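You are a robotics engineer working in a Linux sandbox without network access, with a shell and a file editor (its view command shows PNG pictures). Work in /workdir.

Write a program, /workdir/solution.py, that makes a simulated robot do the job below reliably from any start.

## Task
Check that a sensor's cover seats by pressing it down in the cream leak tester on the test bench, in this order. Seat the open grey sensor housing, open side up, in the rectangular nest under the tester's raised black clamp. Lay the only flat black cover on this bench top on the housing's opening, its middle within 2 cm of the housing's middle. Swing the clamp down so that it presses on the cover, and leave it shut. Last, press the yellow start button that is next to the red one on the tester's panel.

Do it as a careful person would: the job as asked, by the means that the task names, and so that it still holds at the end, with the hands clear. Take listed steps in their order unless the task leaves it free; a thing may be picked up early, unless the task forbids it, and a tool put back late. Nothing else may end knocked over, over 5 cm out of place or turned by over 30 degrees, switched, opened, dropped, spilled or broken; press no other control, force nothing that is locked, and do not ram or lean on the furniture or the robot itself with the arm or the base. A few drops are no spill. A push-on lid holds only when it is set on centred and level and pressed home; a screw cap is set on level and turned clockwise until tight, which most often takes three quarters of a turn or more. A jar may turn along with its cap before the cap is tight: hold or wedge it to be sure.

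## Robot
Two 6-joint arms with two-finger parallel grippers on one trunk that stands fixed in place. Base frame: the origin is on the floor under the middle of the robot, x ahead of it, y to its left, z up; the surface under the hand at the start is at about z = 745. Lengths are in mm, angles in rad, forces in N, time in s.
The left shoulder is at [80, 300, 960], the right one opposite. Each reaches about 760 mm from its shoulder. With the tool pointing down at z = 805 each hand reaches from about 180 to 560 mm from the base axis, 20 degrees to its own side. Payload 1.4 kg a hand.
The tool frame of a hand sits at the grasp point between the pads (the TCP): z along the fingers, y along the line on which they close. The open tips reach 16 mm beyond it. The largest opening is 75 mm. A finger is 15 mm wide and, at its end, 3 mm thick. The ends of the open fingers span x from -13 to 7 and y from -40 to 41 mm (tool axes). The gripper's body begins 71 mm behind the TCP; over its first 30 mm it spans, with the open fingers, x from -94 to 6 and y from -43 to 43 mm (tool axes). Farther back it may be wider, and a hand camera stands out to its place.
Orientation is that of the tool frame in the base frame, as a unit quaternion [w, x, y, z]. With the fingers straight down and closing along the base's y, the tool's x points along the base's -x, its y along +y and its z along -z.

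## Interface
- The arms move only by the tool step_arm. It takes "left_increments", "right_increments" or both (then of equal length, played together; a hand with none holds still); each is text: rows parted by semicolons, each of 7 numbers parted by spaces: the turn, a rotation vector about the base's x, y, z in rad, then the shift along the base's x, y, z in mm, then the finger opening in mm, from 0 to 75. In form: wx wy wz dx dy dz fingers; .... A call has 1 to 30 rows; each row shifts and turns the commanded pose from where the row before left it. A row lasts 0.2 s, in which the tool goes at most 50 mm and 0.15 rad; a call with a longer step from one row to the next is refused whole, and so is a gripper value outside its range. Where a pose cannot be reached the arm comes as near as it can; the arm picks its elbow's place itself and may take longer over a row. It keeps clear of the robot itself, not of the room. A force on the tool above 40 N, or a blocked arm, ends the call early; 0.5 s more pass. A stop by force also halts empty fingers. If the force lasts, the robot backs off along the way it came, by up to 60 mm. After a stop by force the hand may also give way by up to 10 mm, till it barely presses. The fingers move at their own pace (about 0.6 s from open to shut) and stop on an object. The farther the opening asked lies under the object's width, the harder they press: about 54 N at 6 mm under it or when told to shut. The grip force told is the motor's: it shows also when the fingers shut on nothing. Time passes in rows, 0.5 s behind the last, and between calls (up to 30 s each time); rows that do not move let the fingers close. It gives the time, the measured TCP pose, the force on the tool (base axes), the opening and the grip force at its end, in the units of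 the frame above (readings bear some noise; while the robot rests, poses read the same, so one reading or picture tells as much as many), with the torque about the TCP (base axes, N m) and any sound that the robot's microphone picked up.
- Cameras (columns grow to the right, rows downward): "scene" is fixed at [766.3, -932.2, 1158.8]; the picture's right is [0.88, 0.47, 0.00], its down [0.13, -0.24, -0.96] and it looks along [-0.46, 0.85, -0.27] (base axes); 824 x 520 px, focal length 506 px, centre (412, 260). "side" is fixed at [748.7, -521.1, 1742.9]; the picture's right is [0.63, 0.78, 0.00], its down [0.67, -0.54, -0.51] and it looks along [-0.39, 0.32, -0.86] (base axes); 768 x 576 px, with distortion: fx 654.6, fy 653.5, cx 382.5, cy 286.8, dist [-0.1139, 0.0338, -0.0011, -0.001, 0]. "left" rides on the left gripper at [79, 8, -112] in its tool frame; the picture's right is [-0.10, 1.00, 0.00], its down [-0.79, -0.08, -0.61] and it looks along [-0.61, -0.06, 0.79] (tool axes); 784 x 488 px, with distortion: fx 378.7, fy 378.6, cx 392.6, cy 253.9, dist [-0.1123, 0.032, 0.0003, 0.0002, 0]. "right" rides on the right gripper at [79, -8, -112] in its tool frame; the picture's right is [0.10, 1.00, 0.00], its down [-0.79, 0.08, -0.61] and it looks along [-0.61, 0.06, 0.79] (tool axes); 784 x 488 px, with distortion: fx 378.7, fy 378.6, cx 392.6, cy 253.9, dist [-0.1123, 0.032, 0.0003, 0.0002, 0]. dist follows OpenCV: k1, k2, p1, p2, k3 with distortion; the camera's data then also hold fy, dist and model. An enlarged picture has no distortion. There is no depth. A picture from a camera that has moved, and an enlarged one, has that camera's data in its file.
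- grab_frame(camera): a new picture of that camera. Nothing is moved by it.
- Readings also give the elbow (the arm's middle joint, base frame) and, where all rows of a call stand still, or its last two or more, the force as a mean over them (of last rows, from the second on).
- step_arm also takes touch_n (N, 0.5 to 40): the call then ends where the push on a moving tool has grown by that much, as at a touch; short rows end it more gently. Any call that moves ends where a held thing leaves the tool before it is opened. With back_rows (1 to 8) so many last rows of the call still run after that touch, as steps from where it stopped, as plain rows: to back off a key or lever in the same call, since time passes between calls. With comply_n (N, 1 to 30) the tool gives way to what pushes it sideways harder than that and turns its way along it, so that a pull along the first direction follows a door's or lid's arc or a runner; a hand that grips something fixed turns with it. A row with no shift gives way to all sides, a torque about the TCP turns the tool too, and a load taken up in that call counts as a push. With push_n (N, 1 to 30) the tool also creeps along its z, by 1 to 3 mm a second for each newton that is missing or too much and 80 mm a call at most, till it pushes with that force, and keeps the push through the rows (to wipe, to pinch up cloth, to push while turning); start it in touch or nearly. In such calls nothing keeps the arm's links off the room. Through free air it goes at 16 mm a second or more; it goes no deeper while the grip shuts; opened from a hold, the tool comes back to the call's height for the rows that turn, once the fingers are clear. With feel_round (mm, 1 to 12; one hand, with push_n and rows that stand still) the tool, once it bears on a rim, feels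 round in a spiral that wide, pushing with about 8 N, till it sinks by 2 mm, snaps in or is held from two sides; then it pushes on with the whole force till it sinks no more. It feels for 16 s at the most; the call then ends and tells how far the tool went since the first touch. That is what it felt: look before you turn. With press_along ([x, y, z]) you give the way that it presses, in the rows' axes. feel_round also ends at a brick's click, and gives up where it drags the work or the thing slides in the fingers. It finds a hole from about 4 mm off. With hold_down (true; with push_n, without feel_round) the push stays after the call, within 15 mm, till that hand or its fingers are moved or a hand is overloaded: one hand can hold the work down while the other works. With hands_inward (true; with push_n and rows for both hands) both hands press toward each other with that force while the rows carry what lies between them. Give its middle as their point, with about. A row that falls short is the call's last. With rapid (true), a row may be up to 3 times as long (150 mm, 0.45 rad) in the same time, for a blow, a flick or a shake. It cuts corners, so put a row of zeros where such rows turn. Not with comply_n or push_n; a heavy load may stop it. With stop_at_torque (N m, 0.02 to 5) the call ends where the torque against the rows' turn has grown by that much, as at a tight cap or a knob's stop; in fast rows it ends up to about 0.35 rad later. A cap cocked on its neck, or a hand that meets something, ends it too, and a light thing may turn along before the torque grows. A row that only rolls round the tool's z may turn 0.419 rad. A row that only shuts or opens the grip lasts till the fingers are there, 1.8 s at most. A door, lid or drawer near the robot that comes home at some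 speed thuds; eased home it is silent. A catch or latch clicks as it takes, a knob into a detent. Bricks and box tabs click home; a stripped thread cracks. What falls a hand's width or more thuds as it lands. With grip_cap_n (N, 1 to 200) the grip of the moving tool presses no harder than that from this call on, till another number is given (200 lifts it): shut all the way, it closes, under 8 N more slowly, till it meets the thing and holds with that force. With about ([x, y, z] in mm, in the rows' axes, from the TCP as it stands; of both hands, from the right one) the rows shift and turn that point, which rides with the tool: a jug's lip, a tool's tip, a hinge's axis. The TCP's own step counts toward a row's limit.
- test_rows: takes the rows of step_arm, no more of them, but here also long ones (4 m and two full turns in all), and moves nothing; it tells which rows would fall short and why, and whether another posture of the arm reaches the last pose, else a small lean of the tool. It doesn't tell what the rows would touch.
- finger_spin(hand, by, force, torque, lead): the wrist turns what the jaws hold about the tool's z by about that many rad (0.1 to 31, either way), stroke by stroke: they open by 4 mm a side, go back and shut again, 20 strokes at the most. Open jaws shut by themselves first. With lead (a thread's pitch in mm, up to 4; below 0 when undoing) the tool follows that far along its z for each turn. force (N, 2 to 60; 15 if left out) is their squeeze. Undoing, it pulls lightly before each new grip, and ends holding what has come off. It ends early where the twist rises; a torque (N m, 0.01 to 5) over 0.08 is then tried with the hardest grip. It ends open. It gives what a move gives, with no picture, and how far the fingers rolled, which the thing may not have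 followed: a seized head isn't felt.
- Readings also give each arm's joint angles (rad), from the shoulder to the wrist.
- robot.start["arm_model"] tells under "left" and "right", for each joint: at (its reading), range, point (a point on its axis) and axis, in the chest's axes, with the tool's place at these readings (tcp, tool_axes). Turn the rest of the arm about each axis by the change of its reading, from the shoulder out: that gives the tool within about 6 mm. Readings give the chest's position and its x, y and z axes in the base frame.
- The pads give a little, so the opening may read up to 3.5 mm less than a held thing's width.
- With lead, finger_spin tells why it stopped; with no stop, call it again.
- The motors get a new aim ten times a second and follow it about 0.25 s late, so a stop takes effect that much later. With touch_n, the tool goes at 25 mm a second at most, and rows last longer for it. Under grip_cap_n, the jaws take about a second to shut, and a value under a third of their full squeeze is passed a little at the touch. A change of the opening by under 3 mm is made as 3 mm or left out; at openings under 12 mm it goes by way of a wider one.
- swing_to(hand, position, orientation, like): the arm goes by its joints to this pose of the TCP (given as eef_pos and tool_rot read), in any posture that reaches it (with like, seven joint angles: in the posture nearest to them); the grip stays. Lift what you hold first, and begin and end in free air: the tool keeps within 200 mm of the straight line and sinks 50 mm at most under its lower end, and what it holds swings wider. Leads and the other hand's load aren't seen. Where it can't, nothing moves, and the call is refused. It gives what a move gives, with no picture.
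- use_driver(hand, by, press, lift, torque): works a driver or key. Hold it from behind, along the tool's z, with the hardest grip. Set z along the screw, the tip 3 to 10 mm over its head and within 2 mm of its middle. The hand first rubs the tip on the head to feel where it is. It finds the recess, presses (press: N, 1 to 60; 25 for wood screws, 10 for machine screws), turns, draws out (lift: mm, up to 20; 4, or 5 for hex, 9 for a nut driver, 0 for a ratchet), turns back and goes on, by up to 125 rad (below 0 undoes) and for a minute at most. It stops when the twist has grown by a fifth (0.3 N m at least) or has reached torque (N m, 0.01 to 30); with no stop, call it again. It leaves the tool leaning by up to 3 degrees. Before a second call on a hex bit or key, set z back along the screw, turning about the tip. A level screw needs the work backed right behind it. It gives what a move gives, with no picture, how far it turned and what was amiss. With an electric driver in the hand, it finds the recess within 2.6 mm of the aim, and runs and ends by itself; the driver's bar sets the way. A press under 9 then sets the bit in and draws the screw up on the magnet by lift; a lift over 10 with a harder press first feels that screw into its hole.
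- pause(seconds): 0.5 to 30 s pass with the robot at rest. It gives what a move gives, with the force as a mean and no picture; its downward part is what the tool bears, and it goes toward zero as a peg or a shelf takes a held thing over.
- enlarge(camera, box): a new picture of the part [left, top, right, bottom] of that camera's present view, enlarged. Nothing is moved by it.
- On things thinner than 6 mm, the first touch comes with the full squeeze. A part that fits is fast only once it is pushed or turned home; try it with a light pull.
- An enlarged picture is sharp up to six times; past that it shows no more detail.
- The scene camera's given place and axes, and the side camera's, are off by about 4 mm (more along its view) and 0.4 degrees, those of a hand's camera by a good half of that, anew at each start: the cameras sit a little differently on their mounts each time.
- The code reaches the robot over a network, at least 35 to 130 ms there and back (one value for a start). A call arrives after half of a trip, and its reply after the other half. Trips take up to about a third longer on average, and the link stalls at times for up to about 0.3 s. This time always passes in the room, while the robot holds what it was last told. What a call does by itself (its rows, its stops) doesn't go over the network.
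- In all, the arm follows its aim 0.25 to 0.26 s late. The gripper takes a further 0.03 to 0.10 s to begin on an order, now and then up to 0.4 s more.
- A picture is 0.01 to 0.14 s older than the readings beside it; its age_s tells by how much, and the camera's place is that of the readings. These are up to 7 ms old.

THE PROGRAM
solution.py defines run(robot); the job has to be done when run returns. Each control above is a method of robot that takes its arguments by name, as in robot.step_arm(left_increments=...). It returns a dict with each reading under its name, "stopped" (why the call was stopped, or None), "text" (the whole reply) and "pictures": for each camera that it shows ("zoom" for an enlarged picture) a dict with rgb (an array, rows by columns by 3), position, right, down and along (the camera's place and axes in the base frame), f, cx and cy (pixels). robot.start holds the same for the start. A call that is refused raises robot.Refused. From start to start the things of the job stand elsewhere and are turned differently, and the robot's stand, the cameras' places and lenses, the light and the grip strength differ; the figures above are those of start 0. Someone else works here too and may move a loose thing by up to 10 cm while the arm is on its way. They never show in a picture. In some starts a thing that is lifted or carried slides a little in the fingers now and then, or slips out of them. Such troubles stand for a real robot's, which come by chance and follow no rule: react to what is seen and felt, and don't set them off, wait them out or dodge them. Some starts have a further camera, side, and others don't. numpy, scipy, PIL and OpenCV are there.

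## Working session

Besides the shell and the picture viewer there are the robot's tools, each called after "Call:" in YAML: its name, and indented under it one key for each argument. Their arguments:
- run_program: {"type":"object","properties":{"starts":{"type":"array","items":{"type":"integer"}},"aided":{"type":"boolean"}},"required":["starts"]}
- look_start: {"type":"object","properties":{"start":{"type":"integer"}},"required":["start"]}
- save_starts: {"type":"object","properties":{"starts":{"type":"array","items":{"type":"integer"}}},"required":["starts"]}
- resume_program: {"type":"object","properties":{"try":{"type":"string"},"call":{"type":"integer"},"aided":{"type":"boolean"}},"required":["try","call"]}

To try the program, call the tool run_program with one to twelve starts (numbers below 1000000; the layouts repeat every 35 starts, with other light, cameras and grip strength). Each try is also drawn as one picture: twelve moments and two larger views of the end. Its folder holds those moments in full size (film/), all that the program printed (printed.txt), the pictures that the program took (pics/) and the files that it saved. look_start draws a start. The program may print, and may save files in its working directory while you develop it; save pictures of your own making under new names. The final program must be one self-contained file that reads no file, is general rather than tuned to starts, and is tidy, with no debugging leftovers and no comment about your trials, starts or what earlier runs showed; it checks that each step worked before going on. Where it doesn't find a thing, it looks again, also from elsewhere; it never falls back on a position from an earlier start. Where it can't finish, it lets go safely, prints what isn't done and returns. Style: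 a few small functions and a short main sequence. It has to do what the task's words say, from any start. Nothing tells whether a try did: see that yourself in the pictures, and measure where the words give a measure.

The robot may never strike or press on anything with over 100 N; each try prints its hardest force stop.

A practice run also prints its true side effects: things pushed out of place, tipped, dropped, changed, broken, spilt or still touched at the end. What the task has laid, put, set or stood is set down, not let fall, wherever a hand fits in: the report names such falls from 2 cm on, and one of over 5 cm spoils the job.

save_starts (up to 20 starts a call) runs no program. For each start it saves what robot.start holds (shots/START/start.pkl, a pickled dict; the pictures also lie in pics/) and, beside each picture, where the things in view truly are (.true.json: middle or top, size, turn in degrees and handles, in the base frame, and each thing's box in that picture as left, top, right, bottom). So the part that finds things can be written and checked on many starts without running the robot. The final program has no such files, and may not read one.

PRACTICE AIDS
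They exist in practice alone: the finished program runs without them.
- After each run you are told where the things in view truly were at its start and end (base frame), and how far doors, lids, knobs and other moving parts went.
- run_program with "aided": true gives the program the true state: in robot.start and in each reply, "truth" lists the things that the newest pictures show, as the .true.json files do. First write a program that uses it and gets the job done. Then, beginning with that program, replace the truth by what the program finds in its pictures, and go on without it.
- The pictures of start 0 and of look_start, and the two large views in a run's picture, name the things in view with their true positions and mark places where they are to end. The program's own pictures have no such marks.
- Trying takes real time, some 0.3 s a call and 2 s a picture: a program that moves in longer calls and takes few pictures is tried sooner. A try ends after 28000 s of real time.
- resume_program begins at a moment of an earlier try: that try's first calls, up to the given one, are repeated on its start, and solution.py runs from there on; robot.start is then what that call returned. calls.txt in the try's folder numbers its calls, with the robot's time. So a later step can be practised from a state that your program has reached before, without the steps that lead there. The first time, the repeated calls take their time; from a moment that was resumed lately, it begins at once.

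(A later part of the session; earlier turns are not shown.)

Call:
run_program:
  starts: [17,18,21,24,25,26,27,28,29,30]

```text
start 17: the program ran to its end; ended at 187 s after 114 calls; force stops 0; side effects: none; picture: runs/021_start17/film.png
truly, at the start (base frame, mm): sensor housing middle [420.0, 8.0, 756.0], turned -166.0 degrees; leak tester nest top [540.0, -150.0, 775.0], turned -90.0 degrees; cover middle [398.0, -382.0, 746.0], turned -49.0 degrees; leak tester clamp middle [613.0, -150.0, 900.0], turned to 85.0 degrees (shut 0.0, open 85.0); pin press power switch middle [458.0, 315.0, 787.0], turned to 0.0 degrees (shut 0.0, open 90.0); pin press right start button middle [515.0, 300.0, 822.0], slid to -0.0 (shut 0.0, open 5.0); pin press ram middle [594.0, 395.0, 989.0], slid to -0.0 (shut 0.0, open 68.0); connector pin row middle [596.0, 191.0, 774.0], slid to 0.0 (shut 0.0, open 6.0); capacitor middle [636.0, 212.0, 909.0], turned -89.0 degrees; pin press left start button middle [515.0, 520.0, 822.0], slid to -0.0 (shut 0.0, open 5.0); connector middle [596.0, 191.0, 759.0], turned -88.0 degrees; capacitor middle [636.0, 168.0, 909.0], turned -88.0 degrees; capacitor middle [682.0, 212.0, 909.0], turned -88.0 degrees; connector pin row middle [652.0, 190.0, 774.0], slid to 0.0 (shut 0.0, open 6.0); parts bin middle [651.0, 191.0, 795.0], turned -90.0 degrees; connector middle [652.0, 190.0, 759.0], turned -88.0 degrees
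truly, at the end (base frame, mm): sensor housing middle [540.0, -151.0, 786.0], turned 89.0 degrees; leak tester nest top [540.0, -150.0, 775.0], turned -90.0 degrees; cover middle [537.0, -151.0, 798.0], turned -91.0 degrees; leak tester clamp middle [551.0, -150.0, 821.0], turned to 0.5 degrees (shut 0.0, open 85.0); leak tester start button middle [723.0, -185.0, 995.0], slid to -0.0 (shut 0.0, open 5.0); pin press power switch middle [458.0, 315.0, 787.0], turned to 0.0 degrees (shut 0.0, open 90.0); pin press right start button middle [515.0, 300.0, 822.0], slid to -0.0 (shut 0.0, open 5.0); leak tester power switch middle [718.0, -345.0, 990.0], turned to 90.0 degrees (shut 0.0, open 90.0); pin press ram middle [594.0, 395.0, 989.0], slid to -0.0 (shut 0.0, open 68.0); connector pin row middle [596.0, 191.0, 774.0], slid to 0.0 (shut 0.0, open 6.0); capacitor middle [636.0, 212.0, 909.0], turned -89.0 degrees; pin press left start button middle [515.0, 520.0, 822.0], slid to -0.0 (shut 0.0, open 5.0); connector middle [596.0, 191.0, 759.0], turned -88.0 degrees; heat sink middle [645.0, 59.0, 900.0], turned -88.0 degrees; capacitor middle [636.0, 168.0, 909.0], turned -88.0 degrees; parts bin middle [705.0, 59.0, 936.0], turned -90.0 degrees
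truly, parts that move: leak tester clamp turns from 0 (shut) to 85 (open) degrees: 85 at the start, 0.5 to 85 on the way, 0.5 at the end; pin press power switch turns from 0 (shut) to 90 (open) degrees: 0 at the start, 0 to 0 on the way, 0 at the end; pin press right start button slides from 0 (shut) to 5 (open) mm: -0 at the start, -0 to -0 on the way, -0 at the end; pin press ram slides from 0 (shut) to 68 (open) mm: -0 at the start, -0 to -0 on the way, -0 at the end; connector pin row slides from 0 (shut) to 6 (open) mm: 0 at the start, 0 to 0 on the way, 0 at the end; pin press left start button slides from 0 (shut) to 5 (open) mm: -0 at the start, -0 to -0 on the way, -0 at the end; leak tester start button slides from 0 (shut) to 5 (open) mm: -0 at the start, -0 to 5 on the way, -0 at the end; leak tester power switch turns from 0 (shut) to 90 (open) degrees: 90 at the start, 90 to 90 on the way, 90 at the end

start 18: the program ran to its end; ended at 242 s after 136 calls; force stops 0; side effects: none; picture: runs/021_start18/film.png
truly, at the start (base frame, mm): sensor housing middle [398.0, 130.0, 756.0], turned -150.0 degrees; leak tester nest top [490.0, -150.0, 775.0], turned -90.0 degrees; cover middle [396.0, -394.0, 746.0], turned 59.0 degrees; leak tester clamp middle [563.0, -150.0, 900.0], turned to 85.0 degrees (shut 0.0, open 85.0); pin press power switch middle [408.0, 315.0, 787.0], turned to 0.0 degrees (shut 0.0, open 90.0); pin press right start button middle [465.0, 300.0, 822.0], slid to -0.0 (shut 0.0, open 5.0); pin press ram middle [544.0, 395.0, 989.0], slid to -0.0 (shut 0.0, open 68.0); connector pin row middle [536.0, 191.0, 774.0], slid to 0.0 (shut 0.0, open 6.0); pin press left start button middle [465.0, 520.0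, 822.0], slid to -0.0 (shut 0.0, open 5.0); connector middle [536.0, 191.0, 759.0], turned -88.0 degrees; capacitor middle [586.0, 212.0, 909.0], turned -89.0 degrees; capacitor middle [586.0, 168.0, 909.0], turned -88.0 degrees; connector pin row middle [592.0, 190.0, 774.0], slid to 0.0 (shut 0.0, open 6.0); connector middle [592.0, 190.0, 759.0], turned -88.0 degrees; parts bin middle [591.0, 191.0, 795.0], turned -90.0 degrees; capacitor middle [632.0, 212.0, 909.0], turned -88.0 degrees
truly, at the end (base frame, mm): sensor housing middle [488.0, -152.0, 786.0], turned 90.0 degrees; leak tester nest top [490.0, -150.0, 775.0], turned -90.0 degrees; cover middle [485.0, -153.0, 798.0], turned -90.0 degrees; leak tester clamp middle [501.0, -150.0, 821.0], turned to 0.5 degrees (shut 0.0, open 85.0); leak tester start button middle [673.0, -185.0, 995.0], slid to -0.0 (shut 0.0, open 5.0); leak tester power switch middle [668.0, -345.0, 990.0], turned to 90.0 degrees (shut 0.0, open 90.0); pin press right start button middle [465.0, 300.0, 822.0], slid to -0.0 (shut 0.0, open 5.0); heat sink middle [595.0, 59.0, 900.0], turned -88.0 degrees; parts bin middle [655.0, 59.0, 936.0], turned -90.0 degrees; heat sink middle [654.0, 58.0, 900.0], turned -90.0 degrees; pin press ram middle [544.0, 395.0, 989.0], slid to -0.0 (shut 0.0, open 68.0); pin press left start button middle [465.0, 520.0, 822.0], slid to -0.0 (shut 0.0, open 5.0); heat sink middle [714.0, 59.0, 900.0], turned -91.0 degrees; relay middle [542.0, 35.0, 765.0], turned -91.0 degrees; connector pin row middle [536.0, 191.0, 774.0], slid to 0.0 (shut 0.0, open 6.0); capacitor middle [586.0, 212.0, 909.0], turned -89.0 degrees
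truly, parts that move: leak tester clamp turns from 0 (shut) to 85 (open) degrees: 85 at the start, 0.5 to 85 on the way, 0.5 at the end; pin press power switch turns from 0 (shut) to 90 (open) degrees: 0 at the start, 0 to 0 on the way, 0 at the end; pin press right start button slides from 0 (shut) to 5 (open) mm: -0 at the start, -0 to -0 on the way, -0 at the end; pin press ram slides from 0 (shut) to 68 (open) mm: -0 at the start, -0 to -0 on the way, -0 at the end; connector pin row slides from 0 (shut) to 6 (open) mm: 0 at the start, 0 to 0 on the way, 0 at the end; pin press left start button slides from 0 (shut) to 5 (open) mm: -0 at the start, -0 to -0 on the way, -0 at the end; leak tester start button slides from 0 (shut) to 5 (open) mm: -0 at the start, -0 to 5 on the way, -0 at the end; leak tester power switch turns from 0 (shut) to 90 (open) degrees: 90 at the start, 90 to 90 on the way, 90 at the end

start 21: the program ran to its end; ended at 272 s after 158 calls; force stops 0; side effects: none; picture: runs/021_start21/film.png
truly, at the start (base frame, mm): sensor housing middle [478.0, 118.0, 756.0], turned 125.0 degrees; leak tester nest top [540.0, -100.0, 775.0], turned -90.0 degrees; cover middle [370.0, -380.0, 746.0], turned -124.0 degrees; leak tester clamp middle [613.0, -100.0, 900.0], turned to 85.0 degrees (shut 0.0, open 85.0); leak tester start button middle [723.0, -135.0, 995.0], slid to -0.0 (shut 0.0, open 5.0); pin press power switch middle [458.0, 365.0, 787.0], turned to 0.0 degrees (shut 0.0, open 90.0); pin press right start button middle [515.0, 350.0, 822.0], slid to -0.0 (shut 0.0, open 5.0); connector pin row middle [596.0, 241.0, 774.0], slid to 0.0 (shut 0.0, open 6.0); connector middle [596.0, 241.0, 759.0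], turned -88.0 degrees; capacitor middle [636.0, 262.0, 909.0], turned -89.0 degrees; pin press ram middle [594.0, 445.0, 989.0], slid to -0.0 (shut 0.0, open 68.0); connector pin row middle [652.0, 240.0, 774.0], slid to 0.0 (shut 0.0, open 6.0); parts bin middle [651.0, 241.0, 795.0], turned -90.0 degrees; connector middle [652.0, 240.0, 759.0], turned -88.0 degrees; relay middle [602.0, 132.0, 765.0], turned -92.0 degrees; pin press left start button middle [515.0, 570.0, 822.0], slid to -0.0 (shut 0.0, open 5.0)
truly, at the end (base frame, mm): sensor housing middle [542.0, -100.0, 786.0], turned -90.0 degrees; leak tester nest top [540.0, -100.0, 775.0], turned -90.0 degrees; cover middle [542.0, -99.0, 798.0], turned 89.0 degrees; leak tester clamp middle [551.0, -100.0, 821.0], turned to 0.5 degrees (shut 0.0, open 85.0); leak tester start button middle [723.0, -135.0, 995.0], slid to -0.0 (shut 0.0, open 5.0); pin press power switch middle [458.0, 365.0, 787.0], turned to 0.0 degrees (shut 0.0, open 90.0); pin press right start button middle [515.0, 350.0, 822.0], slid to -0.0 (shut 0.0, open 5.0); leak tester power switch middle [718.0, -295.0, 990.0], turned to 90.0 degrees (shut 0.0, open 90.0); heat sink middle [645.0, 109.0, 900.0], turned -88.0 degrees; capacitor middle [636.0, 262.0, 909.0], turned -89.0 degrees; pin press ram middle [594.0, 445.0, 989.0], slid to -0.0 (shut 0.0, open 68.0); connector pin row middle [596.0, 241.0, 774.0], slid to 0.0 (shut 0.0, open 6.0); parts bin middle [705.0, 109.0, 936.0], turned -90.0 degrees; connector middle [596.0, 241.0, 759.0], turned -88.0 degrees; relay middle [602.0, 85.0, 765.0], turned -91.0 degrees; pin press left start button middle [515.0, 570.0, 822.0], slid to -0.0 (shut 0.0, open 5.0)
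truly, parts that move: leak tester clamp turns from 0 (shut) to 85 (open) degrees: 85 at the start, 0.5 to 85 on the way, 0.5 at the end; leak tester start button slides from 0 (shut) to 5 (open) mm: -0 at the start, -0 to 5 on the way, -0 at the end; pin press power switch turns from 0 (shut) to 90 (open) degrees: 0 at the start, 0 to 0 on the way, 0 at the end; pin press right start button slides from 0 (shut) to 5 (open) mm: -0 at the start, -0 to -0 on the way, -0 at the end; connector pin row slides from 0 (shut) to 6 (open) mm: 0 at the start, 0 to 0 on the way, 0 at the end; pin press ram slides from 0 (shut) to 68 (open) mm: -0 at the start, -0 to -0 on the way, -0 at the end; pin press left start button slides from 0 (shut) to 5 (open) mm: -0 at the start, -0 to -0 on the way, -0 at the end; leak tester power switch turns from 0 (shut) to 90 (open) degrees: 90 at the start, 90 to 90 on the way, 90 at the end

start 24: the program ran to its end; ended at 192 s after 110 calls; force stops 0; side effects: none; picture: runs/021_start24/film.png
truly, at the start (base frame, mm): sensor housing middle [409.0, -83.0, 756.0], turned 89.0 degrees; leak tester nest top [540.0, -150.0, 775.0], turned -90.0 degrees; cover middle [495.0, -468.0, 746.0], turned 49.0 degrees; leak tester clamp middle [613.0, -150.0, 900.0], turned to 85.0 degrees (shut 0.0, open 85.0); leak tester start button middle [723.0, -185.0, 995.0], slid to -0.0 (shut 0.0, open 5.0); pin press power switch middle [458.0, 315.0, 787.0], turned to 0.0 degrees (shut 0.0, open 90.0); pin press right start button middle [515.0, 300.0, 822.0], slid to -0.0 (shut 0.0, open 5.0); pin press ram middle [594.0, 395.0, 989.0], slid to -0.0 (shut 0.0, open 68.0); pin press left start button middle [515.0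, 520.0, 822.0], slid to -0.0 (shut 0.0, open 5.0); capacitor middle [682.0, 212.0, 909.0], turned -88.0 degrees; connector pin row middle [659.0, 191.0, 774.0], slid to 0.0 (shut 0.0, open 6.0); leak tester power switch middle [718.0, -345.0, 990.0], turned to 90.0 degrees (shut 0.0, open 90.0); parts bin middle [705.0, 191.0, 936.0], turned -90.0 degrees; heat sink middle [645.0, 59.0, 900.0], turned -88.0 degrees; connector pin row middle [715.0, 190.0, 774.0], slid to 0.0 (shut 0.0, open 6.0); connector middle [715.0, 190.0, 759.0], turned -88.0 degrees
truly, at the end (base frame, mm): sensor housing middle [541.0, -148.0, 786.0], turned -90.0 degrees; leak tester nest top [540.0, -150.0, 775.0], turned -90.0 degrees; cover middle [539.0, -148.0, 798.0], turned -90.0 degrees; leak tester clamp middle [551.0, -150.0, 821.0], turned to 0.5 degrees (shut 0.0, open 85.0); leak tester start button middle [723.0, -185.0, 995.0], slid to -0.0 (shut 0.0, open 5.0); pin press power switch middle [458.0, 315.0, 787.0], turned to 0.0 degrees (shut 0.0, open 90.0); pin press right start button middle [515.0, 300.0, 822.0], slid to -0.0 (shut 0.0, open 5.0); leak tester power switch middle [718.0, -345.0, 990.0], turned to 90.0 degrees (shut 0.0, open 90.0); pin press ram middle [594.0, 395.0, 989.0], slid to -0.0 (shut 0.0, open 68.0); pin press left start button middle [515.0, 520.0, 822.0], slid to -0.0 (shut 0.0, open 5.0); heat sink middle [645.0, 59.0, 900.0], turned -88.0 degrees; parts bin middle [705.0, 59.0, 936.0], turned -90.0 degrees; heat sink middle [704.0, 58.0, 900.0], turned -90.0 degrees; capacitor middle [682.0, 212.0, 909.0], turned -88.0 degrees; connector pin row middle [659.0, 191.0, 774.0], slid to 0.0 (shut 0.0, open 6.0); heat sink middle [764.0, 59.0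, 900.0], turned -91.0 degrees
truly, parts that move: leak tester clamp turns from 0 (shut) to 85 (open) degrees: 85 at the start, 0.5 to 85 on the way, 0.5 at the end; leak tester start button slides from 0 (shut) to 5 (open) mm: -0 at the start, -0 to 5 on the way, -0 at the end; pin press power switch turns from 0 (shut) to 90 (open) degrees: 0 at the start, 0 to 0 on the way, 0 at the end; pin press right start button slides from 0 (shut) to 5 (open) mm: -0 at the start, -0 to -0 on the way, -0 at the end; pin press ram slides from 0 (shut) to 68 (open) mm: -0 at the start, -0 to -0 on the way, -0 at the end; pin press left start button slides from 0 (shut) to 5 (open) mm: -0 at the start, -0 to -0 on the way, -0 at the end; connector pin row slides from 0 (shut) to 6 (open) mm: 0 at the start, 0 to 0 on the way, 0 at the end; leak tester power switch turns from 0 (shut) to 90 (open) degrees: 90 at the start, 90 to 90 on the way, 90 at the end

start 25: the program ran to its end; ended at 292 s after 163 calls; force stops 0; side effects: none; picture: runs/021_start25/film.png
truly, at the start (base frame, mm): sensor housing middle [451.0, 204.0, 756.0], turned -113.0 degrees; leak tester nest top [540.0, -100.0, 775.0], turned -90.0 degrees; cover middle [482.0, -274.0, 746.0], turned -3.0 degrees; leak tester clamp middle [613.0, -100.0, 900.0], turned to 85.0 degrees (shut 0.0, open 85.0); leak tester start button middle [723.0, -135.0, 995.0], slid to -0.0 (shut 0.0, open 5.0); pin press power switch middle [458.0, 365.0, 787.0], turned to 0.0 degrees (shut 0.0, open 90.0); pin press right start button middle [515.0, 350.0, 822.0], slid to -0.0 (shut 0.0, open 5.0); connector pin row middle [593.0, 241.0, 774.0], slid to 0.0 (shut 0.0, open 6.0); connector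 middle [593.0, 241.0, 759.0], turned -88.0 degrees; capacitor middle [636.0, 262.0, 909.0], turned -89.0 degrees; pin press ram middle [594.0, 445.0, 989.0], slid to -0.0 (shut 0.0, open 68.0); connector pin row middle [649.0, 240.0, 774.0], slid to 0.0 (shut 0.0, open 6.0); parts bin middle [648.0, 241.0, 795.0], turned -90.0 degrees; connector middle [649.0, 240.0, 759.0], turned -88.0 degrees; relay middle [599.0, 132.0, 765.0], turned -92.0 degrees; pin press left start button middle [515.0, 570.0, 822.0], slid to -0.0 (shut 0.0, open 5.0)
truly, at the end (base frame, mm): sensor housing middle [542.0, -100.0, 786.0], turned 90.0 degrees; leak tester nest top [540.0, -100.0, 775.0], turned -90.0 degrees; cover middle [542.0, -101.0, 798.0], turned -90.0 degrees; leak tester clamp middle [551.0, -100.0, 821.0], turned to 0.5 degrees (shut 0.0, open 85.0); leak tester start button middle [723.0, -135.0, 995.0], slid to -0.0 (shut 0.0, open 5.0); pin press power switch middle [458.0, 365.0, 787.0], turned to 0.0 degrees (shut 0.0, open 90.0); pin press right start button middle [515.0, 350.0, 822.0], slid to -0.0 (shut 0.0, open 5.0); leak tester power switch middle [718.0, -295.0, 990.0], turned to 90.0 degrees (shut 0.0, open 90.0); heat sink middle [645.0, 109.0, 900.0], turned -88.0 degrees; capacitor middle [636.0, 262.0, 909.0], turned -89.0 degrees; pin press ram middle [594.0, 445.0, 989.0], slid to -0.0 (shut 0.0, open 68.0); connector pin row middle [593.0, 241.0, 774.0], slid to 0.0 (shut 0.0, open 6.0); parts bin middle [705.0, 109.0, 936.0], turned -90.0 degrees; connector middle [593.0, 241.0, 759.0], turned -88.0 degrees; relay middle [599.0, 85.0, 765.0], turned -91.0 degrees; pin press left start button middle [515.0, 570.0, 822.0], slid to -0.0 (shut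 0.0, open 5.0)
truly, parts that move: leak tester clamp turns from 0 (shut) to 85 (open) degrees: 85 at the start, 0.5 to 85 on the way, 0.5 at the end; leak tester start button slides from 0 (shut) to 5 (open) mm: -0 at the start, -0 to 5 on the way, -0 at the end; pin press power switch turns from 0 (shut) to 90 (open) degrees: 0 at the start, 0 to 0 on the way, 0 at the end; pin press right start button slides from 0 (shut) to 5 (open) mm: -0 at the start, -0 to -0 on the way, -0 at the end; connector pin row slides from 0 (shut) to 6 (open) mm: 0 at the start, 0 to 0 on the way, 0 at the end; pin press ram slides from 0 (shut) to 68 (open) mm: -0 at the start, -0 to -0 on the way, -0 at the end; pin press left start button slides from 0 (shut) to 5 (open) mm: -0 at the start, -0 to -0 on the way, -0 at the end; leak tester power switch turns from 0 (shut) to 90 (open) degrees: 90 at the start, 90 to 90 on the way, 90 at the end

start 26: the program ran to its end; ended at 228 s after 139 calls; force stops 0; side effects: none; picture: runs/021_start26/film.png
truly, at the start (base frame, mm): sensor housing middle [472.0, 171.0, 756.0], turned -42.0 degrees; leak tester nest top [540.0, -100.0, 775.0], turned -90.0 degrees; cover middle [377.0, -342.0, 746.0], turned -170.0 degrees; leak tester clamp middle [613.0, -100.0, 900.0], turned to 85.0 degrees (shut 0.0, open 85.0); leak tester start button middle [723.0, -135.0, 995.0], slid to -0.0 (shut 0.0, open 5.0); pin press power switch middle [458.0, 365.0, 787.0], turned to 0.0 degrees (shut 0.0, open 90.0); pin press right start button middle [515.0, 350.0, 822.0], slid to -0.0 (shut 0.0, open 5.0); capacitor middle [636.0, 262.0, 909.0], turned -89.0 degrees; connector pin row middle [612.0, 241.0,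 774.0], slid to 0.0 (shut 0.0, open 6.0); capacitor middle [636.0, 218.0, 909.0], turned -88.0 degrees; connector middle [612.0, 241.0, 759.0], turned -88.0 degrees; pin press ram middle [594.0, 445.0, 989.0], slid to -0.0 (shut 0.0, open 68.0); connector pin row middle [668.0, 240.0, 774.0], slid to 0.0 (shut 0.0, open 6.0); relay middle [618.0, 132.0, 765.0], turned -92.0 degrees; pin press left start button middle [515.0, 570.0, 822.0], slid to -0.0 (shut 0.0, open 5.0); parts bin middle [667.0, 241.0, 795.0], turned -90.0 degrees
truly, at the end (base frame, mm): sensor housing middle [536.0, -102.0, 786.0], turned -90.0 degrees; leak tester nest top [540.0, -100.0, 775.0], turned -90.0 degrees; cover middle [534.0, -101.0, 798.0], turned 91.0 degrees; leak tester clamp middle [551.0, -100.0, 821.0], turned to 0.5 degrees (shut 0.0, open 85.0); leak tester start button middle [723.0, -135.0, 995.0], slid to -0.0 (shut 0.0, open 5.0); pin press power switch middle [458.0, 365.0, 787.0], turned to 0.0 degrees (shut 0.0, open 90.0); pin press right start button middle [515.0, 350.0, 822.0], slid to -0.0 (shut 0.0, open 5.0); leak tester power switch middle [718.0, -295.0, 990.0], turned to 90.0 degrees (shut 0.0, open 90.0); heat sink middle [645.0, 109.0, 900.0], turned -88.0 degrees; capacitor middle [636.0, 262.0, 909.0], turned -89.0 degrees; pin press ram middle [594.0, 445.0, 989.0], slid to -0.0 (shut 0.0, open 68.0); parts bin middle [705.0, 109.0, 936.0], turned -90.0 degrees; capacitor middle [636.0, 218.0, 909.0], turned -88.0 degrees; connector middle [612.0, 241.0, 759.0], turned -88.0 degrees; relay middle [618.0, 85.0, 765.0], turned -91.0 degrees; pin press left start button middle [515.0, 570.0, 822.0], slid to -0.0 (shut 0.0, open 5.0)
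truly, parts that move: leak tester clamp turns from 0 (shut) to 85 (open) degrees: 85 at the start, 0.5 to 85 on the way, 0.5 at the end; leak tester start button slides from 0 (shut) to 5 (open) mm: -0 at the start, -0 to 5 on the way, -0 at the end; pin press power switch turns from 0 (shut) to 90 (open) degrees: 0 at the start, 0 to 0 on the way, 0 at the end; pin press right start button slides from 0 (shut) to 5 (open) mm: -0 at the start, -0 to -0 on the way, -0 at the end; connector pin row slides from 0 (shut) to 6 (open) mm: 0 at the start, 0 to 0 on the way, 0 at the end; pin press ram slides from 0 (shut) to 68 (open) mm: -0 at the start, -0 to -0 on the way, -0 at the end; pin press left start button slides from 0 (shut) to 5 (open) mm: -0 at the start, -0 to -0 on the way, -0 at the end; leak tester power switch turns from 0 (shut) to 90 (open) degrees: 90 at the start, 90 to 90 on the way, 90 at the end

start 27: the program ran to its end; ended at 261 s after 149 calls; force stops 0; side effects: none; picture: runs/021_start27/film.png
truly, at the start (base frame, mm): sensor housing middle [400.0, 131.0, 756.0], turned 22.0 degrees; leak tester nest top [540.0, -150.0, 775.0], turned -90.0 degrees; cover middle [372.0, -257.0, 746.0], turned -125.0 degrees; leak tester clamp middle [613.0, -150.0, 900.0], turned to 85.0 degrees (shut 0.0, open 85.0); pin press power switch middle [458.0, 315.0, 787.0], turned to 0.0 degrees (shut 0.0, open 90.0); pin press right start button middle [515.0, 300.0, 822.0], slid to -0.0 (shut 0.0, open 5.0); pin press ram middle [594.0, 395.0, 989.0], slid to -0.0 (shut 0.0, open 68.0); pin press left start button middle [515.0, 520.0, 822.0], slid to -0.0 (shut 0.0, open 5.0); connector pin row middle [629.0, 191.0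, 774.0], slid to 0.0 (shut 0.0, open 6.0); connector middle [629.0, 191.0, 759.0], turned -88.0 degrees; connector pin row middle [685.0, 190.0, 774.0], slid to 0.0 (shut 0.0, open 6.0); connector middle [685.0, 190.0, 759.0], turned -88.0 degrees; parts bin middle [684.0, 191.0, 795.0], turned -90.0 degrees; parts bin middle [705.0, 191.0, 936.0], turned -90.0 degrees; relay middle [635.0, 82.0, 765.0], turned -92.0 degrees; leak tester power switch middle [718.0, -345.0, 990.0], turned to 90.0 degrees (shut 0.0, open 90.0)
truly, at the end (base frame, mm): sensor housing middle [541.0, -149.0, 786.0], turned -90.0 degrees; leak tester nest top [540.0, -150.0, 775.0], turned -90.0 degrees; cover middle [539.0, -148.0, 798.0], turned 90.0 degrees; leak tester clamp middle [551.0, -150.0, 821.0], turned to 0.5 degrees (shut 0.0, open 85.0); leak tester start button middle [723.0, -185.0, 995.0], slid to -0.0 (shut 0.0, open 5.0); pin press power switch middle [458.0, 315.0, 787.0], turned to 0.0 degrees (shut 0.0, open 90.0); pin press right start button middle [515.0, 300.0, 822.0], slid to -0.0 (shut 0.0, open 5.0); leak tester power switch middle [718.0, -345.0, 990.0], turned to 90.0 degrees (shut 0.0, open 90.0); pin press ram middle [594.0, 395.0, 989.0], slid to -0.0 (shut 0.0, open 68.0); heat sink middle [645.0, 59.0, 900.0], turned -88.0 degrees; parts bin middle [705.0, 59.0, 936.0], turned -90.0 degrees; heat sink middle [704.0, 58.0, 900.0], turned -90.0 degrees; pin press left start button middle [515.0, 520.0, 822.0], slid to -0.0 (shut 0.0, open 5.0); heat sink middle [764.0, 59.0, 900.0], turned -91.0 degrees; relay middle [635.0, 35.0, 765.0], turned -91.0 degrees; parts bin middle [684.0, 59.0, 795.0], turned -90.0 degrees
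truly, parts that move: leak tester clamp turns from 0 (shut) to 85 (open) degrees: 85 at the start, 0.5 to 85 on the way, 0.5 at the end; pin press power switch turns from 0 (shut) to 90 (open) degrees: 0 at the start, 0 to 0 on the way, 0 at the end; pin press right start button slides from 0 (shut) to 5 (open) mm: -0 at the start, -0 to -0 on the way, -0 at the end; pin press ram slides from 0 (shut) to 68 (open) mm: -0 at the start, -0 to -0 on the way, -0 at the end; pin press left start button slides from 0 (shut) to 5 (open) mm: -0 at the start, -0 to -0 on the way, -0 at the end; connector pin row slides from 0 (shut) to 6 (open) mm: 0 at the start, 0 to 0 on the way, 0 at the end; leak tester power switch turns from 0 (shut) to 90 (open) degrees: 90 at the start, 90 to 90 on the way, 90 at the end; leak tester start button slides from 0 (shut) to 5 (open) mm: -0 at the start, -0 to 5 on the way, -0 at the end

start 28: the program ran to its end; ended at 225 s after 128 calls; force stops 0; side effects: none; picture: runs/021_start28/film.png
truly, at the start (base frame, mm): sensor housing middle [455.0, -66.0, 756.0], turned 29.0 degrees; leak tester nest top [540.0, -200.0, 775.0], turned -90.0 degrees; cover middle [469.0, -408.0, 746.0], turned 155.0 degrees; leak tester clamp middle [613.0, -200.0, 900.0], turned to 85.0 degrees (shut 0.0, open 85.0); leak tester start button middle [723.0, -235.0, 995.0], slid to -0.0 (shut 0.0, open 5.0); pin press power switch middle [458.0, 265.0, 787.0], turned to 0.0 degrees (shut 0.0, open 90.0); pin press right start button middle [515.0, 250.0, 822.0], slid to -0.0 (shut 0.0, open 5.0); pin press left start button middle [515.0, 470.0, 822.0], slid to -0.0 (shut 0.0, open 5.0); pin press ram middle [594.0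, 345.0, 989.0], slid to -0.0 (shut 0.0, open 68.0); connector pin row middle [616.0, 141.0, 774.0], slid to 0.0 (shut 0.0, open 6.0); capacitor middle [636.0, 118.0, 909.0], turned -88.0 degrees; connector pin row middle [672.0, 140.0, 774.0], slid to 0.0 (shut 0.0, open 6.0); parts bin middle [671.0, 141.0, 795.0], turned -90.0 degrees; connector middle [672.0, 140.0, 759.0], turned -88.0 degrees; leak tester power switch middle [718.0, -395.0, 990.0], turned to 90.0 degrees (shut 0.0, open 90.0); parts bin middle [705.0, 141.0, 936.0], turned -90.0 degrees
truly, at the end (base frame, mm): sensor housing middle [539.0, -201.0, 786.0], turned -90.0 degrees; leak tester nest top [540.0, -200.0, 775.0], turned -90.0 degrees; cover middle [537.0, -201.0, 798.0], turned -90.0 degrees; leak tester clamp middle [551.0, -200.0, 821.0], turned to 0.5 degrees (shut 0.0, open 85.0); leak tester start button middle [723.0, -235.0, 995.0], slid to -0.0 (shut 0.0, open 5.0); pin press power switch middle [458.0, 265.0, 787.0], turned to 0.0 degrees (shut 0.0, open 90.0); pin press right start button middle [515.0, 250.0, 822.0], slid to -0.0 (shut 0.0, open 5.0); leak tester power switch middle [718.0, -395.0, 990.0], turned to 90.0 degrees (shut 0.0, open 90.0); pin press ram middle [594.0, 345.0, 989.0], slid to -0.0 (shut 0.0, open 68.0); pin press left start button middle [515.0, 470.0, 822.0], slid to -0.0 (shut 0.0, open 5.0); heat sink middle [645.0, 9.0, 900.0], turned -88.0 degrees; parts bin middle [705.0, 9.0, 936.0], turned -90.0 degrees; heat sink middle [704.0, 8.0, 900.0], turned -90.0 degrees; heat sink middle [764.0, 9.0, 900.0], turned -91.0 degrees; relay middle [622.0, -15.0, 765.0], turned -91.0 degrees; capacitor middle [636.0, 118.0, 909.0], turned -88.0 degrees
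truly, parts that move: leak tester clamp turns from 0 (shut) to 85 (open) degrees: 85 at the start, 0.5 to 85 on the way, 0.5 at the end; leak tester start button slides from 0 (shut) to 5 (open) mm: -0 at the start, -0 to 5 on the way, -0 at the end; pin press power switch turns from 0 (shut) to 90 (open) degrees: 0 at the start, 0 to 0 on the way, 0 at the end; pin press right start button slides from 0 (shut) to 5 (open) mm: -0 at the start, -0 to -0 on the way, -0 at the end; pin press left start button slides from 0 (shut) to 5 (open) mm: -0 at the start, -0 to -0 on the way, -0 at the end; pin press ram slides from 0 (shut) to 68 (open) mm: -0 at the start, -0 to -0 on the way, -0 at the end; connector pin row slides from 0 (shut) to 6 (open) mm: 0 at the start, 0 to 0 on the way, 0 at the end; leak tester power switch turns from 0 (shut) to 90 (open) degrees: 90 at the start, 90 to 90 on the way, 90 at the end

start 29: the program ran to its end; ended at 243 s after 144 calls; force stops 0; side effects: none; picture: runs/021_start29/film.png
truly, at the start (base frame, mm): sensor housing middle [493.0, 95.0, 756.0], turned 108.0 degrees; leak tester nest top [540.0, -150.0, 775.0], turned -90.0 degrees; cover middle [388.0, -461.0, 746.0], turned -124.0 degrees; leak tester clamp middle [613.0, -150.0, 900.0], turned to 85.0 degrees (shut 0.0, open 85.0); leak tester start button middle [723.0, -185.0, 995.0], slid to -0.0 (shut 0.0, open 5.0); pin press power switch middle [458.0, 315.0, 787.0], turned to 0.0 degrees (shut 0.0, open 90.0); pin press right start button middle [515.0, 300.0, 822.0], slid to -0.0 (shut 0.0, open 5.0); pin press ram middle [594.0, 395.0, 989.0], slid to -0.0 (shut 0.0, open 68.0); capacitor middle [636.0, 212.0, 909.0],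 turned -89.0 degrees; pin press left start button middle [515.0, 520.0, 822.0], slid to -0.0 (shut 0.0, open 5.0); connector pin row middle [622.0, 191.0, 774.0], slid to 0.0 (shut 0.0, open 6.0); connector middle [622.0, 191.0, 759.0], turned -88.0 degrees; connector pin row middle [678.0, 190.0, 774.0], slid to 0.0 (shut 0.0, open 6.0); connector middle [678.0, 190.0, 759.0], turned -88.0 degrees; parts bin middle [677.0, 191.0, 795.0], turned -90.0 degrees; parts bin middle [705.0, 191.0, 936.0], turned -90.0 degrees
truly, at the end (base frame, mm): sensor housing middle [542.0, -151.0, 786.0], turned 90.0 degrees; leak tester nest top [540.0, -150.0, 775.0], turned -90.0 degrees; cover middle [540.0, -150.0, 798.0], turned 90.0 degrees; leak tester clamp middle [551.0, -150.0, 821.0], turned to 0.5 degrees (shut 0.0, open 85.0); leak tester start button middle [723.0, -185.0, 995.0], slid to -0.0 (shut 0.0, open 5.0); pin press power switch middle [458.0, 315.0, 787.0], turned to 0.0 degrees (shut 0.0, open 90.0); pin press right start button middle [515.0, 300.0, 822.0], slid to -0.0 (shut 0.0, open 5.0); leak tester power switch middle [718.0, -345.0, 990.0], turned to 90.0 degrees (shut 0.0, open 90.0); pin press ram middle [594.0, 395.0, 989.0], slid to -0.0 (shut 0.0, open 68.0); heat sink middle [645.0, 59.0, 900.0], turned -88.0 degrees; parts bin middle [705.0, 59.0, 936.0], turned -90.0 degrees; capacitor middle [636.0, 212.0, 909.0], turned -89.0 degrees; pin press left start button middle [515.0, 520.0, 822.0], slid to -0.0 (shut 0.0, open 5.0); relay middle [628.0, 35.0, 765.0], turned -91.0 degrees; connector middle [622.0, 191.0, 759.0], turned -88.0 degrees; parts bin middle [677.0, 59.0, 795.0], turned -90.0 degrees
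truly, parts that move: leak tester clamp turns from 0 (shut) to 85 (open) degrees: 85 at the start, 0.5 to 85 on the way, 0.5 at the end; leak tester start button slides from 0 (shut) to 5 (open) mm: -0 at the start, -0 to 5 on the way, -0 at the end; pin press power switch turns from 0 (shut) to 90 (open) degrees: 0 at the start, 0 to 0 on the way, 0 at the end; pin press right start button slides from 0 (shut) to 5 (open) mm: -0 at the start, -0 to -0 on the way, -0 at the end; pin press ram slides from 0 (shut) to 68 (open) mm: -0 at the start, -0 to -0 on the way, -0 at the end; pin press left start button slides from 0 (shut) to 5 (open) mm: -0 at the start, -0 to -0 on the way, -0 at the end; connector pin row slides from 0 (shut) to 6 (open) mm: 0 at the start, 0 to 0 on the way, 0 at the end; leak tester power switch turns from 0 (shut) to 90 (open) degrees: 90 at the start, 90 to 90 on the way, 90 at the end

start 30: the program ran to its end; ended at 170 s after 101 calls; force stops 0; side effects: none; picture: runs/021_start30/film.png
truly, at the start (base frame, mm): sensor housing middle [391.0, -138.0, 756.0], turned 124.0 degrees; leak tester nest top [540.0, -200.0, 775.0], turned -90.0 degrees; cover middle [416.0, -442.0, 746.0], turned -179.0 degrees; leak tester clamp middle [613.0, -200.0, 900.0], turned to 85.0 degrees (shut 0.0, open 85.0); leak tester start button middle [723.0, -235.0, 995.0], slid to -0.0 (shut 0.0, open 5.0); pin press power switch middle [458.0, 265.0, 787.0], turned to 0.0 degrees (shut 0.0, open 90.0); pin press right start button middle [515.0, 250.0, 822.0], slid to -0.0 (shut 0.0, open 5.0); pin press left start button middle [515.0, 470.0, 822.0], slid to -0.0 (shut 0.0, open 5.0); pin press ram middle [594.0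, 345.0, 989.0], slid to -0.0 (shut 0.0, open 68.0); connector pin row middle [617.0, 141.0, 774.0], slid to 0.0 (shut 0.0, open 6.0); connector middle [617.0, 141.0, 759.0], turned -88.0 degrees; capacitor middle [636.0, 118.0, 909.0], turned -88.0 degrees; connector pin row middle [673.0, 140.0, 774.0], slid to 0.0 (shut 0.0, open 6.0); parts bin middle [672.0, 141.0, 795.0], turned -90.0 degrees; connector middle [673.0, 140.0, 759.0], turned -88.0 degrees; leak tester power switch middle [718.0, -395.0, 990.0], turned to 90.0 degrees (shut 0.0, open 90.0)
truly, at the end (base frame, mm): sensor housing middle [541.0, -201.0, 786.0], turned 89.0 degrees; leak tester nest top [540.0, -200.0, 775.0], turned -90.0 degrees; cover middle [541.0, -202.0, 798.0], turned 90.0 degrees; leak tester clamp middle [551.0, -200.0, 821.0], turned to 0.5 degrees (shut 0.0, open 85.0); leak tester start button middle [723.0, -235.0, 995.0], slid to -0.0 (shut 0.0, open 5.0); pin press power switch middle [458.0, 265.0, 787.0], turned to 0.0 degrees (shut 0.0, open 90.0); pin press right start button middle [515.0, 250.0, 822.0], slid to -0.0 (shut 0.0, open 5.0); leak tester power switch middle [718.0, -395.0, 990.0], turned to 90.0 degrees (shut 0.0, open 90.0); pin press left start button middle [515.0, 470.0, 822.0], slid to -0.0 (shut 0.0, open 5.0); pin press ram middle [594.0, 345.0, 989.0], slid to -0.0 (shut 0.0, open 68.0); heat sink middle [645.0, 9.0, 900.0], turned -88.0 degrees; parts bin middle [705.0, 9.0, 936.0], turned -90.0 degrees; heat sink middle [704.0, 8.0, 900.0], turned -90.0 degrees; connector middle [617.0, 141.0, 759.0], turned -88.0 degrees; capacitor middle [636.0, 118.0, 909.0], turned -88.0 degrees; heat sink middle [764.0, 9.0, 900.0], turned -91.0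 degrees
truly, parts that move: leak tester clamp turns from 0 (shut) to 85 (open) degrees: 85 at the start, 0.5 to 85 on the way, 0.5 at the end; leak tester start button slides from 0 (shut) to 5 (open) mm: -0 at the start, -0 to 5 on the way, -0 at the end; pin press power switch turns from 0 (shut) to 90 (open) degrees: 0 at the start, 0 to 0 on the way, 0 at the end; pin press right start button slides from 0 (shut) to 5 (open) mm: -0 at the start, -0 to -0 on the way, -0 at the end; pin press left start button slides from 0 (shut) to 5 (open) mm: -0 at the start, -0 to -0 on the way, -0 at the end; pin press ram slides from 0 (shut) to 68 (open) mm: -0 at the start, -0 to -0 on the way, -0 at the end; connector pin row slides from 0 (shut) to 6 (open) mm: 0 at the start, 0 to 0 on the way, 0 at the end; leak tester power switch turns from 0 (shut) to 90 (open) degrees: 90 at the start, 90 to 90 on the way, 90 at the end
```

```bash
cd /workdir && python3 dev/sm.py 021; cat runs/021*/printed.txt; for d in runs/021*; do echo $d; awk '/>> let_go right/{f=1} f&&/move r/{print "   ",$0} /<< let_go/{f=0}' $d/trace.txt | grep -E "\(-?[0-9]{1,2}\.[0-9] -?[0-9]\.[0-9] " | sed -e 's/ *move r//' -e 's/ t .*//' | cut -c1-120; done | head -90
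```

```text
021_start17 Trh(-120,159,0)4 P6 Trc(-142,-233,-1 p0)4 P6 C B
021_start18 Tlh(-92,282,-1)4 P3 Trh(-111,245,-1)4 P3 Trc(-94,-245,-1 p0)4 P3 C B
021_start21 Tlh(-63,219,1)4 P3 Trh(-108,170,-5 p10)4 P3 Trc(-170,-281,-0 p1)4 P5 C C B
021_start24 Trh(-131,68,-0)4 P5 Trc(-45,-319,-1 p0)4 P3 C B
021_start25 Tlh(-90,305,2)2! s1 Tlh(-129,218,2)4 P3 Trh(-109,172,-0 p10)4 P3 Trc(-57,-175,-1 p1)4 P5 C B
021_start26 Tlh(-71,271,3)5 P3 Trh(-111,172,1)4 P3 Trc(-163,-245,-1 p1)4 P4 C B
021_start27 Tlh(-141,283,0)4 P3 Trh(-106,173,0)4 P6 Trc(-169,-108,1 p1)4 P4 C B
021_start28 Trh(-86,134,1)4 P3 Trc(-70,-209,-2 p0)2! s3 Trc(9,-174,-1 p0)4 P6 C B
021_start29 Tlh(-46,246,-0)5 P4 Trh(-108,172,2)4 P4 Trc(-151,-313,-2 p0)4 P3 C B
021_start30 Trh(-151,62,2)4 P3 Trc(-123,-245,-2 p1)4 P4 C B
runs/021_start17
 1 (-1.3 2.2 79.4 | yaw -90.0 tilt 7.5) err [2.  0.2 5.5] 0.8 F [ 6.  1. -1.] w 60.1
 1 (-1.3 2.2 79.4 | yaw -90.0 tilt 7.5) err [ 0.   0.2 -0.8] 0.4 F [ 8.  2. -1.] w 60.1
 2 (-31.3 2.2 134.4 | yaw -90.0 tilt 7.5) err [1.7 0.  2.1] 0.2 F [-0. -1. -2.] w 60.1
 1 (-2.6 -0.8 82.8 | yaw -91.1 tilt 7.3) err [2.2 1.3 3. ] 0.6 F [ 5.  1. -2.] w 59.7
 1 (-2.6 -0.8 82.8 | yaw -91.1 tilt 7.3) err [ 0.2 -0.1  1.7] 0.2 F [ 2.  1. -1.] w 59.7
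 2 (-32.6 -0.8 135.9 | yaw -91.1 tilt 7.3) err [2.3 0.2 3.7] 0.6 F [ 0.  0. -2.] w 59.7
runs/021_start18
 1 (-3.9 -1.0 79.2 | yaw 90.2 tilt 6.8) err [1.3 1.7 2.7] 0.6 F [ 4.  2. -2.] w 60.0
 1 (-3.9 -1.0 79.2 | yaw 90.2 tilt 6.8) err [ 0.6 -0.3  0.6] 0.2 F [ 3.  0. -1.] w 60.0
 2 (-33.9 -1.0 134.2 | yaw 90.2 tilt 6.8) err [2.2 1.7 2.9] 0.4 F [ 0. -1. -2.] w 60.0
 1 (-5.1 -3.1 81.0 | yaw 89.9 tilt 6.1) err [1.5 2.2 3. ] 0.7 F [ 5.  2. -1.] w 59.7
 1 (-5.1 -3.1 81.0 | yaw 89.9 tilt 6.1) err [2.3 0.4 1.6] 0.4 F [-1. -1. -3.] w 59.7
 1 (-5.1 -3.1 81.0 | yaw 89.9 tilt 6.1) err [-1.5 -0.1 -1.3] 0.5 F [ 4.  1. -1.] w 59.7
 2 (-35.1 -3.1 135.9 | yaw 89.9 tilt 6.1) err [2.2 1.1 3.6] 0.5 F [-0. -1. -2.] w 59.7
runs/021_start21
 1 (0.8 -4.7 78.2 | yaw -89.6 tilt 12.9) err [0.4 0.2 3.6] 0.6 F [ 6.  1. -2.] w 60.1
 1 (0.8 -4.7 78.2 | yaw -89.6 tilt 12.9) err [0.9 0.4 0.9] 0.2 F [ 4.  0. -2.] w 60.1
 2 (-29.2 -4.7 133.2 | yaw -89.6 tilt 12.9) err [ 0.  -0.5  1.3] 0.3 F [ 1.  0. -2.] w 60.1
 1 (0.9 3.5 83.4 | yaw -90.2 tilt 8.9) err [1.  0.6 4.7] 0.6 F [ 4.  0. -1.] w 59.8
 1 (0.9 3.5 83.4 | yaw -90.2 tilt 8.9) err [0.4 0.5 1.7] 0.2 F [ 3.  1. -1.] w 59.8
 2 (-29.1 3.5 135.8 | yaw -90.2 tilt 8.9) err [ 0.8 -0.4  3. ] 0.6 F [-0. -0. -3.] w 59.8
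runs/021_start24
 1 (-2.0 2.2 79.0 | yaw -89.7 tilt 7.4) err [ 1.3 -0.3  4.7] 0.8 F [5. 1. 0.] w 60.1
 1 (-2.0 2.2 79.0 | yaw -89.7 tilt 7.4) err [-0.2 -0.4  0.9] 0.0 F [ 4.  0. -2.] w 60.1
 2 (-32.0 2.2 134.0 | yaw -89.7 tilt 7.4) err [ 1.1 -0.3  3.2] 0.6 F [-0.  0. -2.] w 60.1
 1 (-0.6 4.5 83.6 | yaw -89.9 tilt 7.4) err [0.8 0.3 3.5] 0.6 F [ 4.  2. -1.] w 60.1
 1 (-0.6 4.5 83.6 | yaw -89.9 tilt 7.4) err [ 0.5 -0.2  1.6] 0.1 F [ 5.  1. -1.] w 60.1
 2 (-30.6 4.5 135.9 | yaw -89.9 tilt 7.4) err [1.4 0.5 2.9] 0.5 F [ 0.  1. -2.] w 60.1
runs/021_start25
 1 (-0.8 -2.2 79.6 | yaw -90.4 tilt 13.2) err [0.  0.7 3.3] 0.7 F [ 6.  2. -0.] w 60.0
 1 (-0.8 -2.2 79.6 | yaw -90.4 tilt 13.2) err [0.4 0.1 0.7] 0.2 F [ 5.  0. -1.] w 60.0
 2 (-30.8 -2.2 134.6 | yaw -90.4 tilt 13.2) err [1.2 0.2 2.6] 0.4 F [-0. -0. -2.] w 60.0
 1 (1.5 -1.0 84.9 | yaw -90.3 tilt 7.2) err [-0.1 -0.7  2.6] 0.6 F [9. 3. 0.] w 60.0
 1 (1.5 -1.0 84.9 | yaw -90.3 tilt 7.2) err [0.5 0.  1.6] 0.3 F [ 5.  2. -0.] w 60.0
 2 (-28.5 -1.0 135.9 | yaw -90.3 tilt 7.2) err [ 0.6 -0.3  2.8] 0.8 F [ 0. -1. -2.] w 60.0
runs/021_start26
 1 (-6.5 1.2 78.7 | yaw -89.9 tilt 6.1) err [0.7 0.2 3.3] 0.6 F [ 6.  2. -2.] w 59.9
 1 (-6.5 1.2 78.7 | yaw -89.9 tilt 6.1) err [0.3 0.3 0.7] 0.2 F [ 3.  1. -1.] w 59.9
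 2 (-36.5 1.2 133.7 | yaw -89.9 tilt 6.1) err [2.1 0.5 1.8] 0.6 F [-1.  0. -3.] w 59.9
 1 (-5.7 -1.4 83.5 | yaw -90.0 tilt 9.1) err [1.6 0.8 3.1] 0.8 F [ 5.  1. -1.] w 59.8
 1 (-5.7 -1.4 83.5 | yaw -90.0 tilt 9.1) err [1.3 0.7 1.7] 0.3 F [ 0.  0. -2.] w 59.8
 1 (-5.7 -1.4 83.5 | yaw -90.0 tilt 9.1) err [-0.7 -0.  -0.1] 0.3 F [ 3. -0. -1.] w 59.8
 2 (-35.7 -1.4 135.8 | yaw -90.0 tilt 9.1) err [ 1.1 -0.7  2.8] 0.4 F [ 0. -1. -2.] w 59.8
runs/021_start27
 1 (-1.3 4.4 78.8 | yaw -89.6 tilt 7.8) err [0.7 2.1 3.7] 0.5 F [6. 0. 0.] w 60.0
 1 (-1.3 4.4 78.8 | yaw -89.6 tilt 7.8) err [ 0.5 -0.6  2.1] 0.3 F [ 5.  2. -0.] w 60.0
 1 (-1.3 4.4 78.8 | yaw -89.6 tilt 7.8) err [-0.8 -0.3  0.2] 0.4 F [ 3.  0. -1.] w 60.0
 2 (-31.3 4.4 133.8 | yaw -89.6 tilt 7.8) err [ 2.6 -0.8  3.1] 0.5 F [ 0. -1. -1.] w 60.0
 1 (-1.5 2.3 82.4 | yaw -89.9 tilt 8.4) err [-0.3  1.2  5.6] 0.8 F [ 6.  0. -1.] w 60.0
 1 (-1.5 2.3 82.4 | yaw -89.9 tilt 8.4) err [ 0.2  1.3 -0.4] 0.3 F [ 8.  1. -2.] w 60.0
 2 (-31.5 2.3 135.8 | yaw -89.9 tilt 8.4) err [ 0.7 -1.2  5. ] 0.6 F [ 1. -1. -3.] w 60.0
runs/021_start28
 1 (-2.1 -2.4 78.9 | yaw -90.1 tilt 7.7) err [0.3 2.1 4.4] 0.7 F [ 5.  0. -0.] w 60.1
 1 (-2.1 -2.4 78.9 | yaw -90.1 tilt 7.7) err [ 0.2 -0.8  1.3] 0.2 F [ 5. -0. -3.] w 60.1
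 2 (-32.1 -2.4 133.9 | yaw -90.1 tilt 7.7) err [-0.2  0.2  2.7] 0.3 F [ 0. -0. -2.] w 60.1
 1 (-1.7 -5.4 80.7 | yaw 90.2 tilt 12.1) err [0.8 1.7 4.3] 0.8 F [ 5.  1. -1.] w 60.1
 1 (-1.7 -5.4 80.7 | yaw 90.2 tilt 12.1) err [0.2 0.9 1.1] 0.2 F [ 2. -1. -1.] w 60.1
 2 (-31.7 -5.4 135.6 | yaw 90.2 tilt 12.1) err [ 0.3 -0.3  2.2] 0.3 F [ 1.  0. -2.] w 60.1
runs/021_start29
 1 (-0.8 -0.0 78.9 | yaw -89.9 tilt 7.7) err [1.  1.6 4.6] 0.5 F [ 6.  2. -2.] w 60.2
 1 (-0.8 -0.0 78.9 | yaw -89.9 tilt 7.7) err [-0.6  0.6  0.4] 0.3 F [ 6.  1. -0.] w 60.2
 2 (-30.8 -0.0 133.9 | yaw -89.9 tilt 7.7) err [1.2 0.1 3.6] 0.5 F [ 1. -0. -2.] w 60.2
 1 (-1.5 1.4 81.7 | yaw -90.0 tilt 8.1) err [0.3 1.6 5.1] 0.7 F [ 6.  1. -1.] w 59.7
 1 (-1.5 1.4 81.7 | yaw -90.0 tilt 8.1) err [-0.7  0.3 -0.5] 0.3 F [ 6.  2. -2.] w 59.7
 2 (-31.5 1.4 135.8 | yaw -90.0 tilt 8.1) err [0.7 0.2 4.3] 0.3 F [ 2. -0. -2.] w 59.7
runs/021_start30
 1 (-1.3 -3.2 78.1 | yaw -90.4 tilt 7.2) err [0.7 0.3 4.4] 0.5 F [ 6. -1. -1.] w 60.1
 1 (-1.3 -3.2 78.1 | yaw -90.4 tilt 7.2) err [0.1 0.7 0.8] 0.3 F [ 4. -1. -2.] w 60.1
 2 (-31.3 -3.2 133.1 | yaw -90.4 tilt 7.2) err [ 1.9 -0.1  4.5] 0.4 F [ 1.  0. -2.] w 60.1
 1 (-0.4 0.1 82.8 | yaw -90.6 tilt 9.4) err [1.1 0.8 3.7] 0.6 F [ 6.  0. -1.] w 59.8
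 1 (-0.4 0.1 82.8 | yaw -90.6 tilt 9.4) err [0.7 1.1 1.7] 0.1 F [ 3. -0. -1.] w 59.8
 1 (-0.4 0.1 82.8 | yaw -90.6 tilt 9.4) err [0.3 0.1 0.7] 0.0 F [-1. -1. -1.] w 59.8
 2 (-30.4 0.1 135.8 | yaw -90.6 tilt 9.4) err [ 1.4 -1.1  3.5] 0.6 F [ 1.  0. -2.] w 59.8
```

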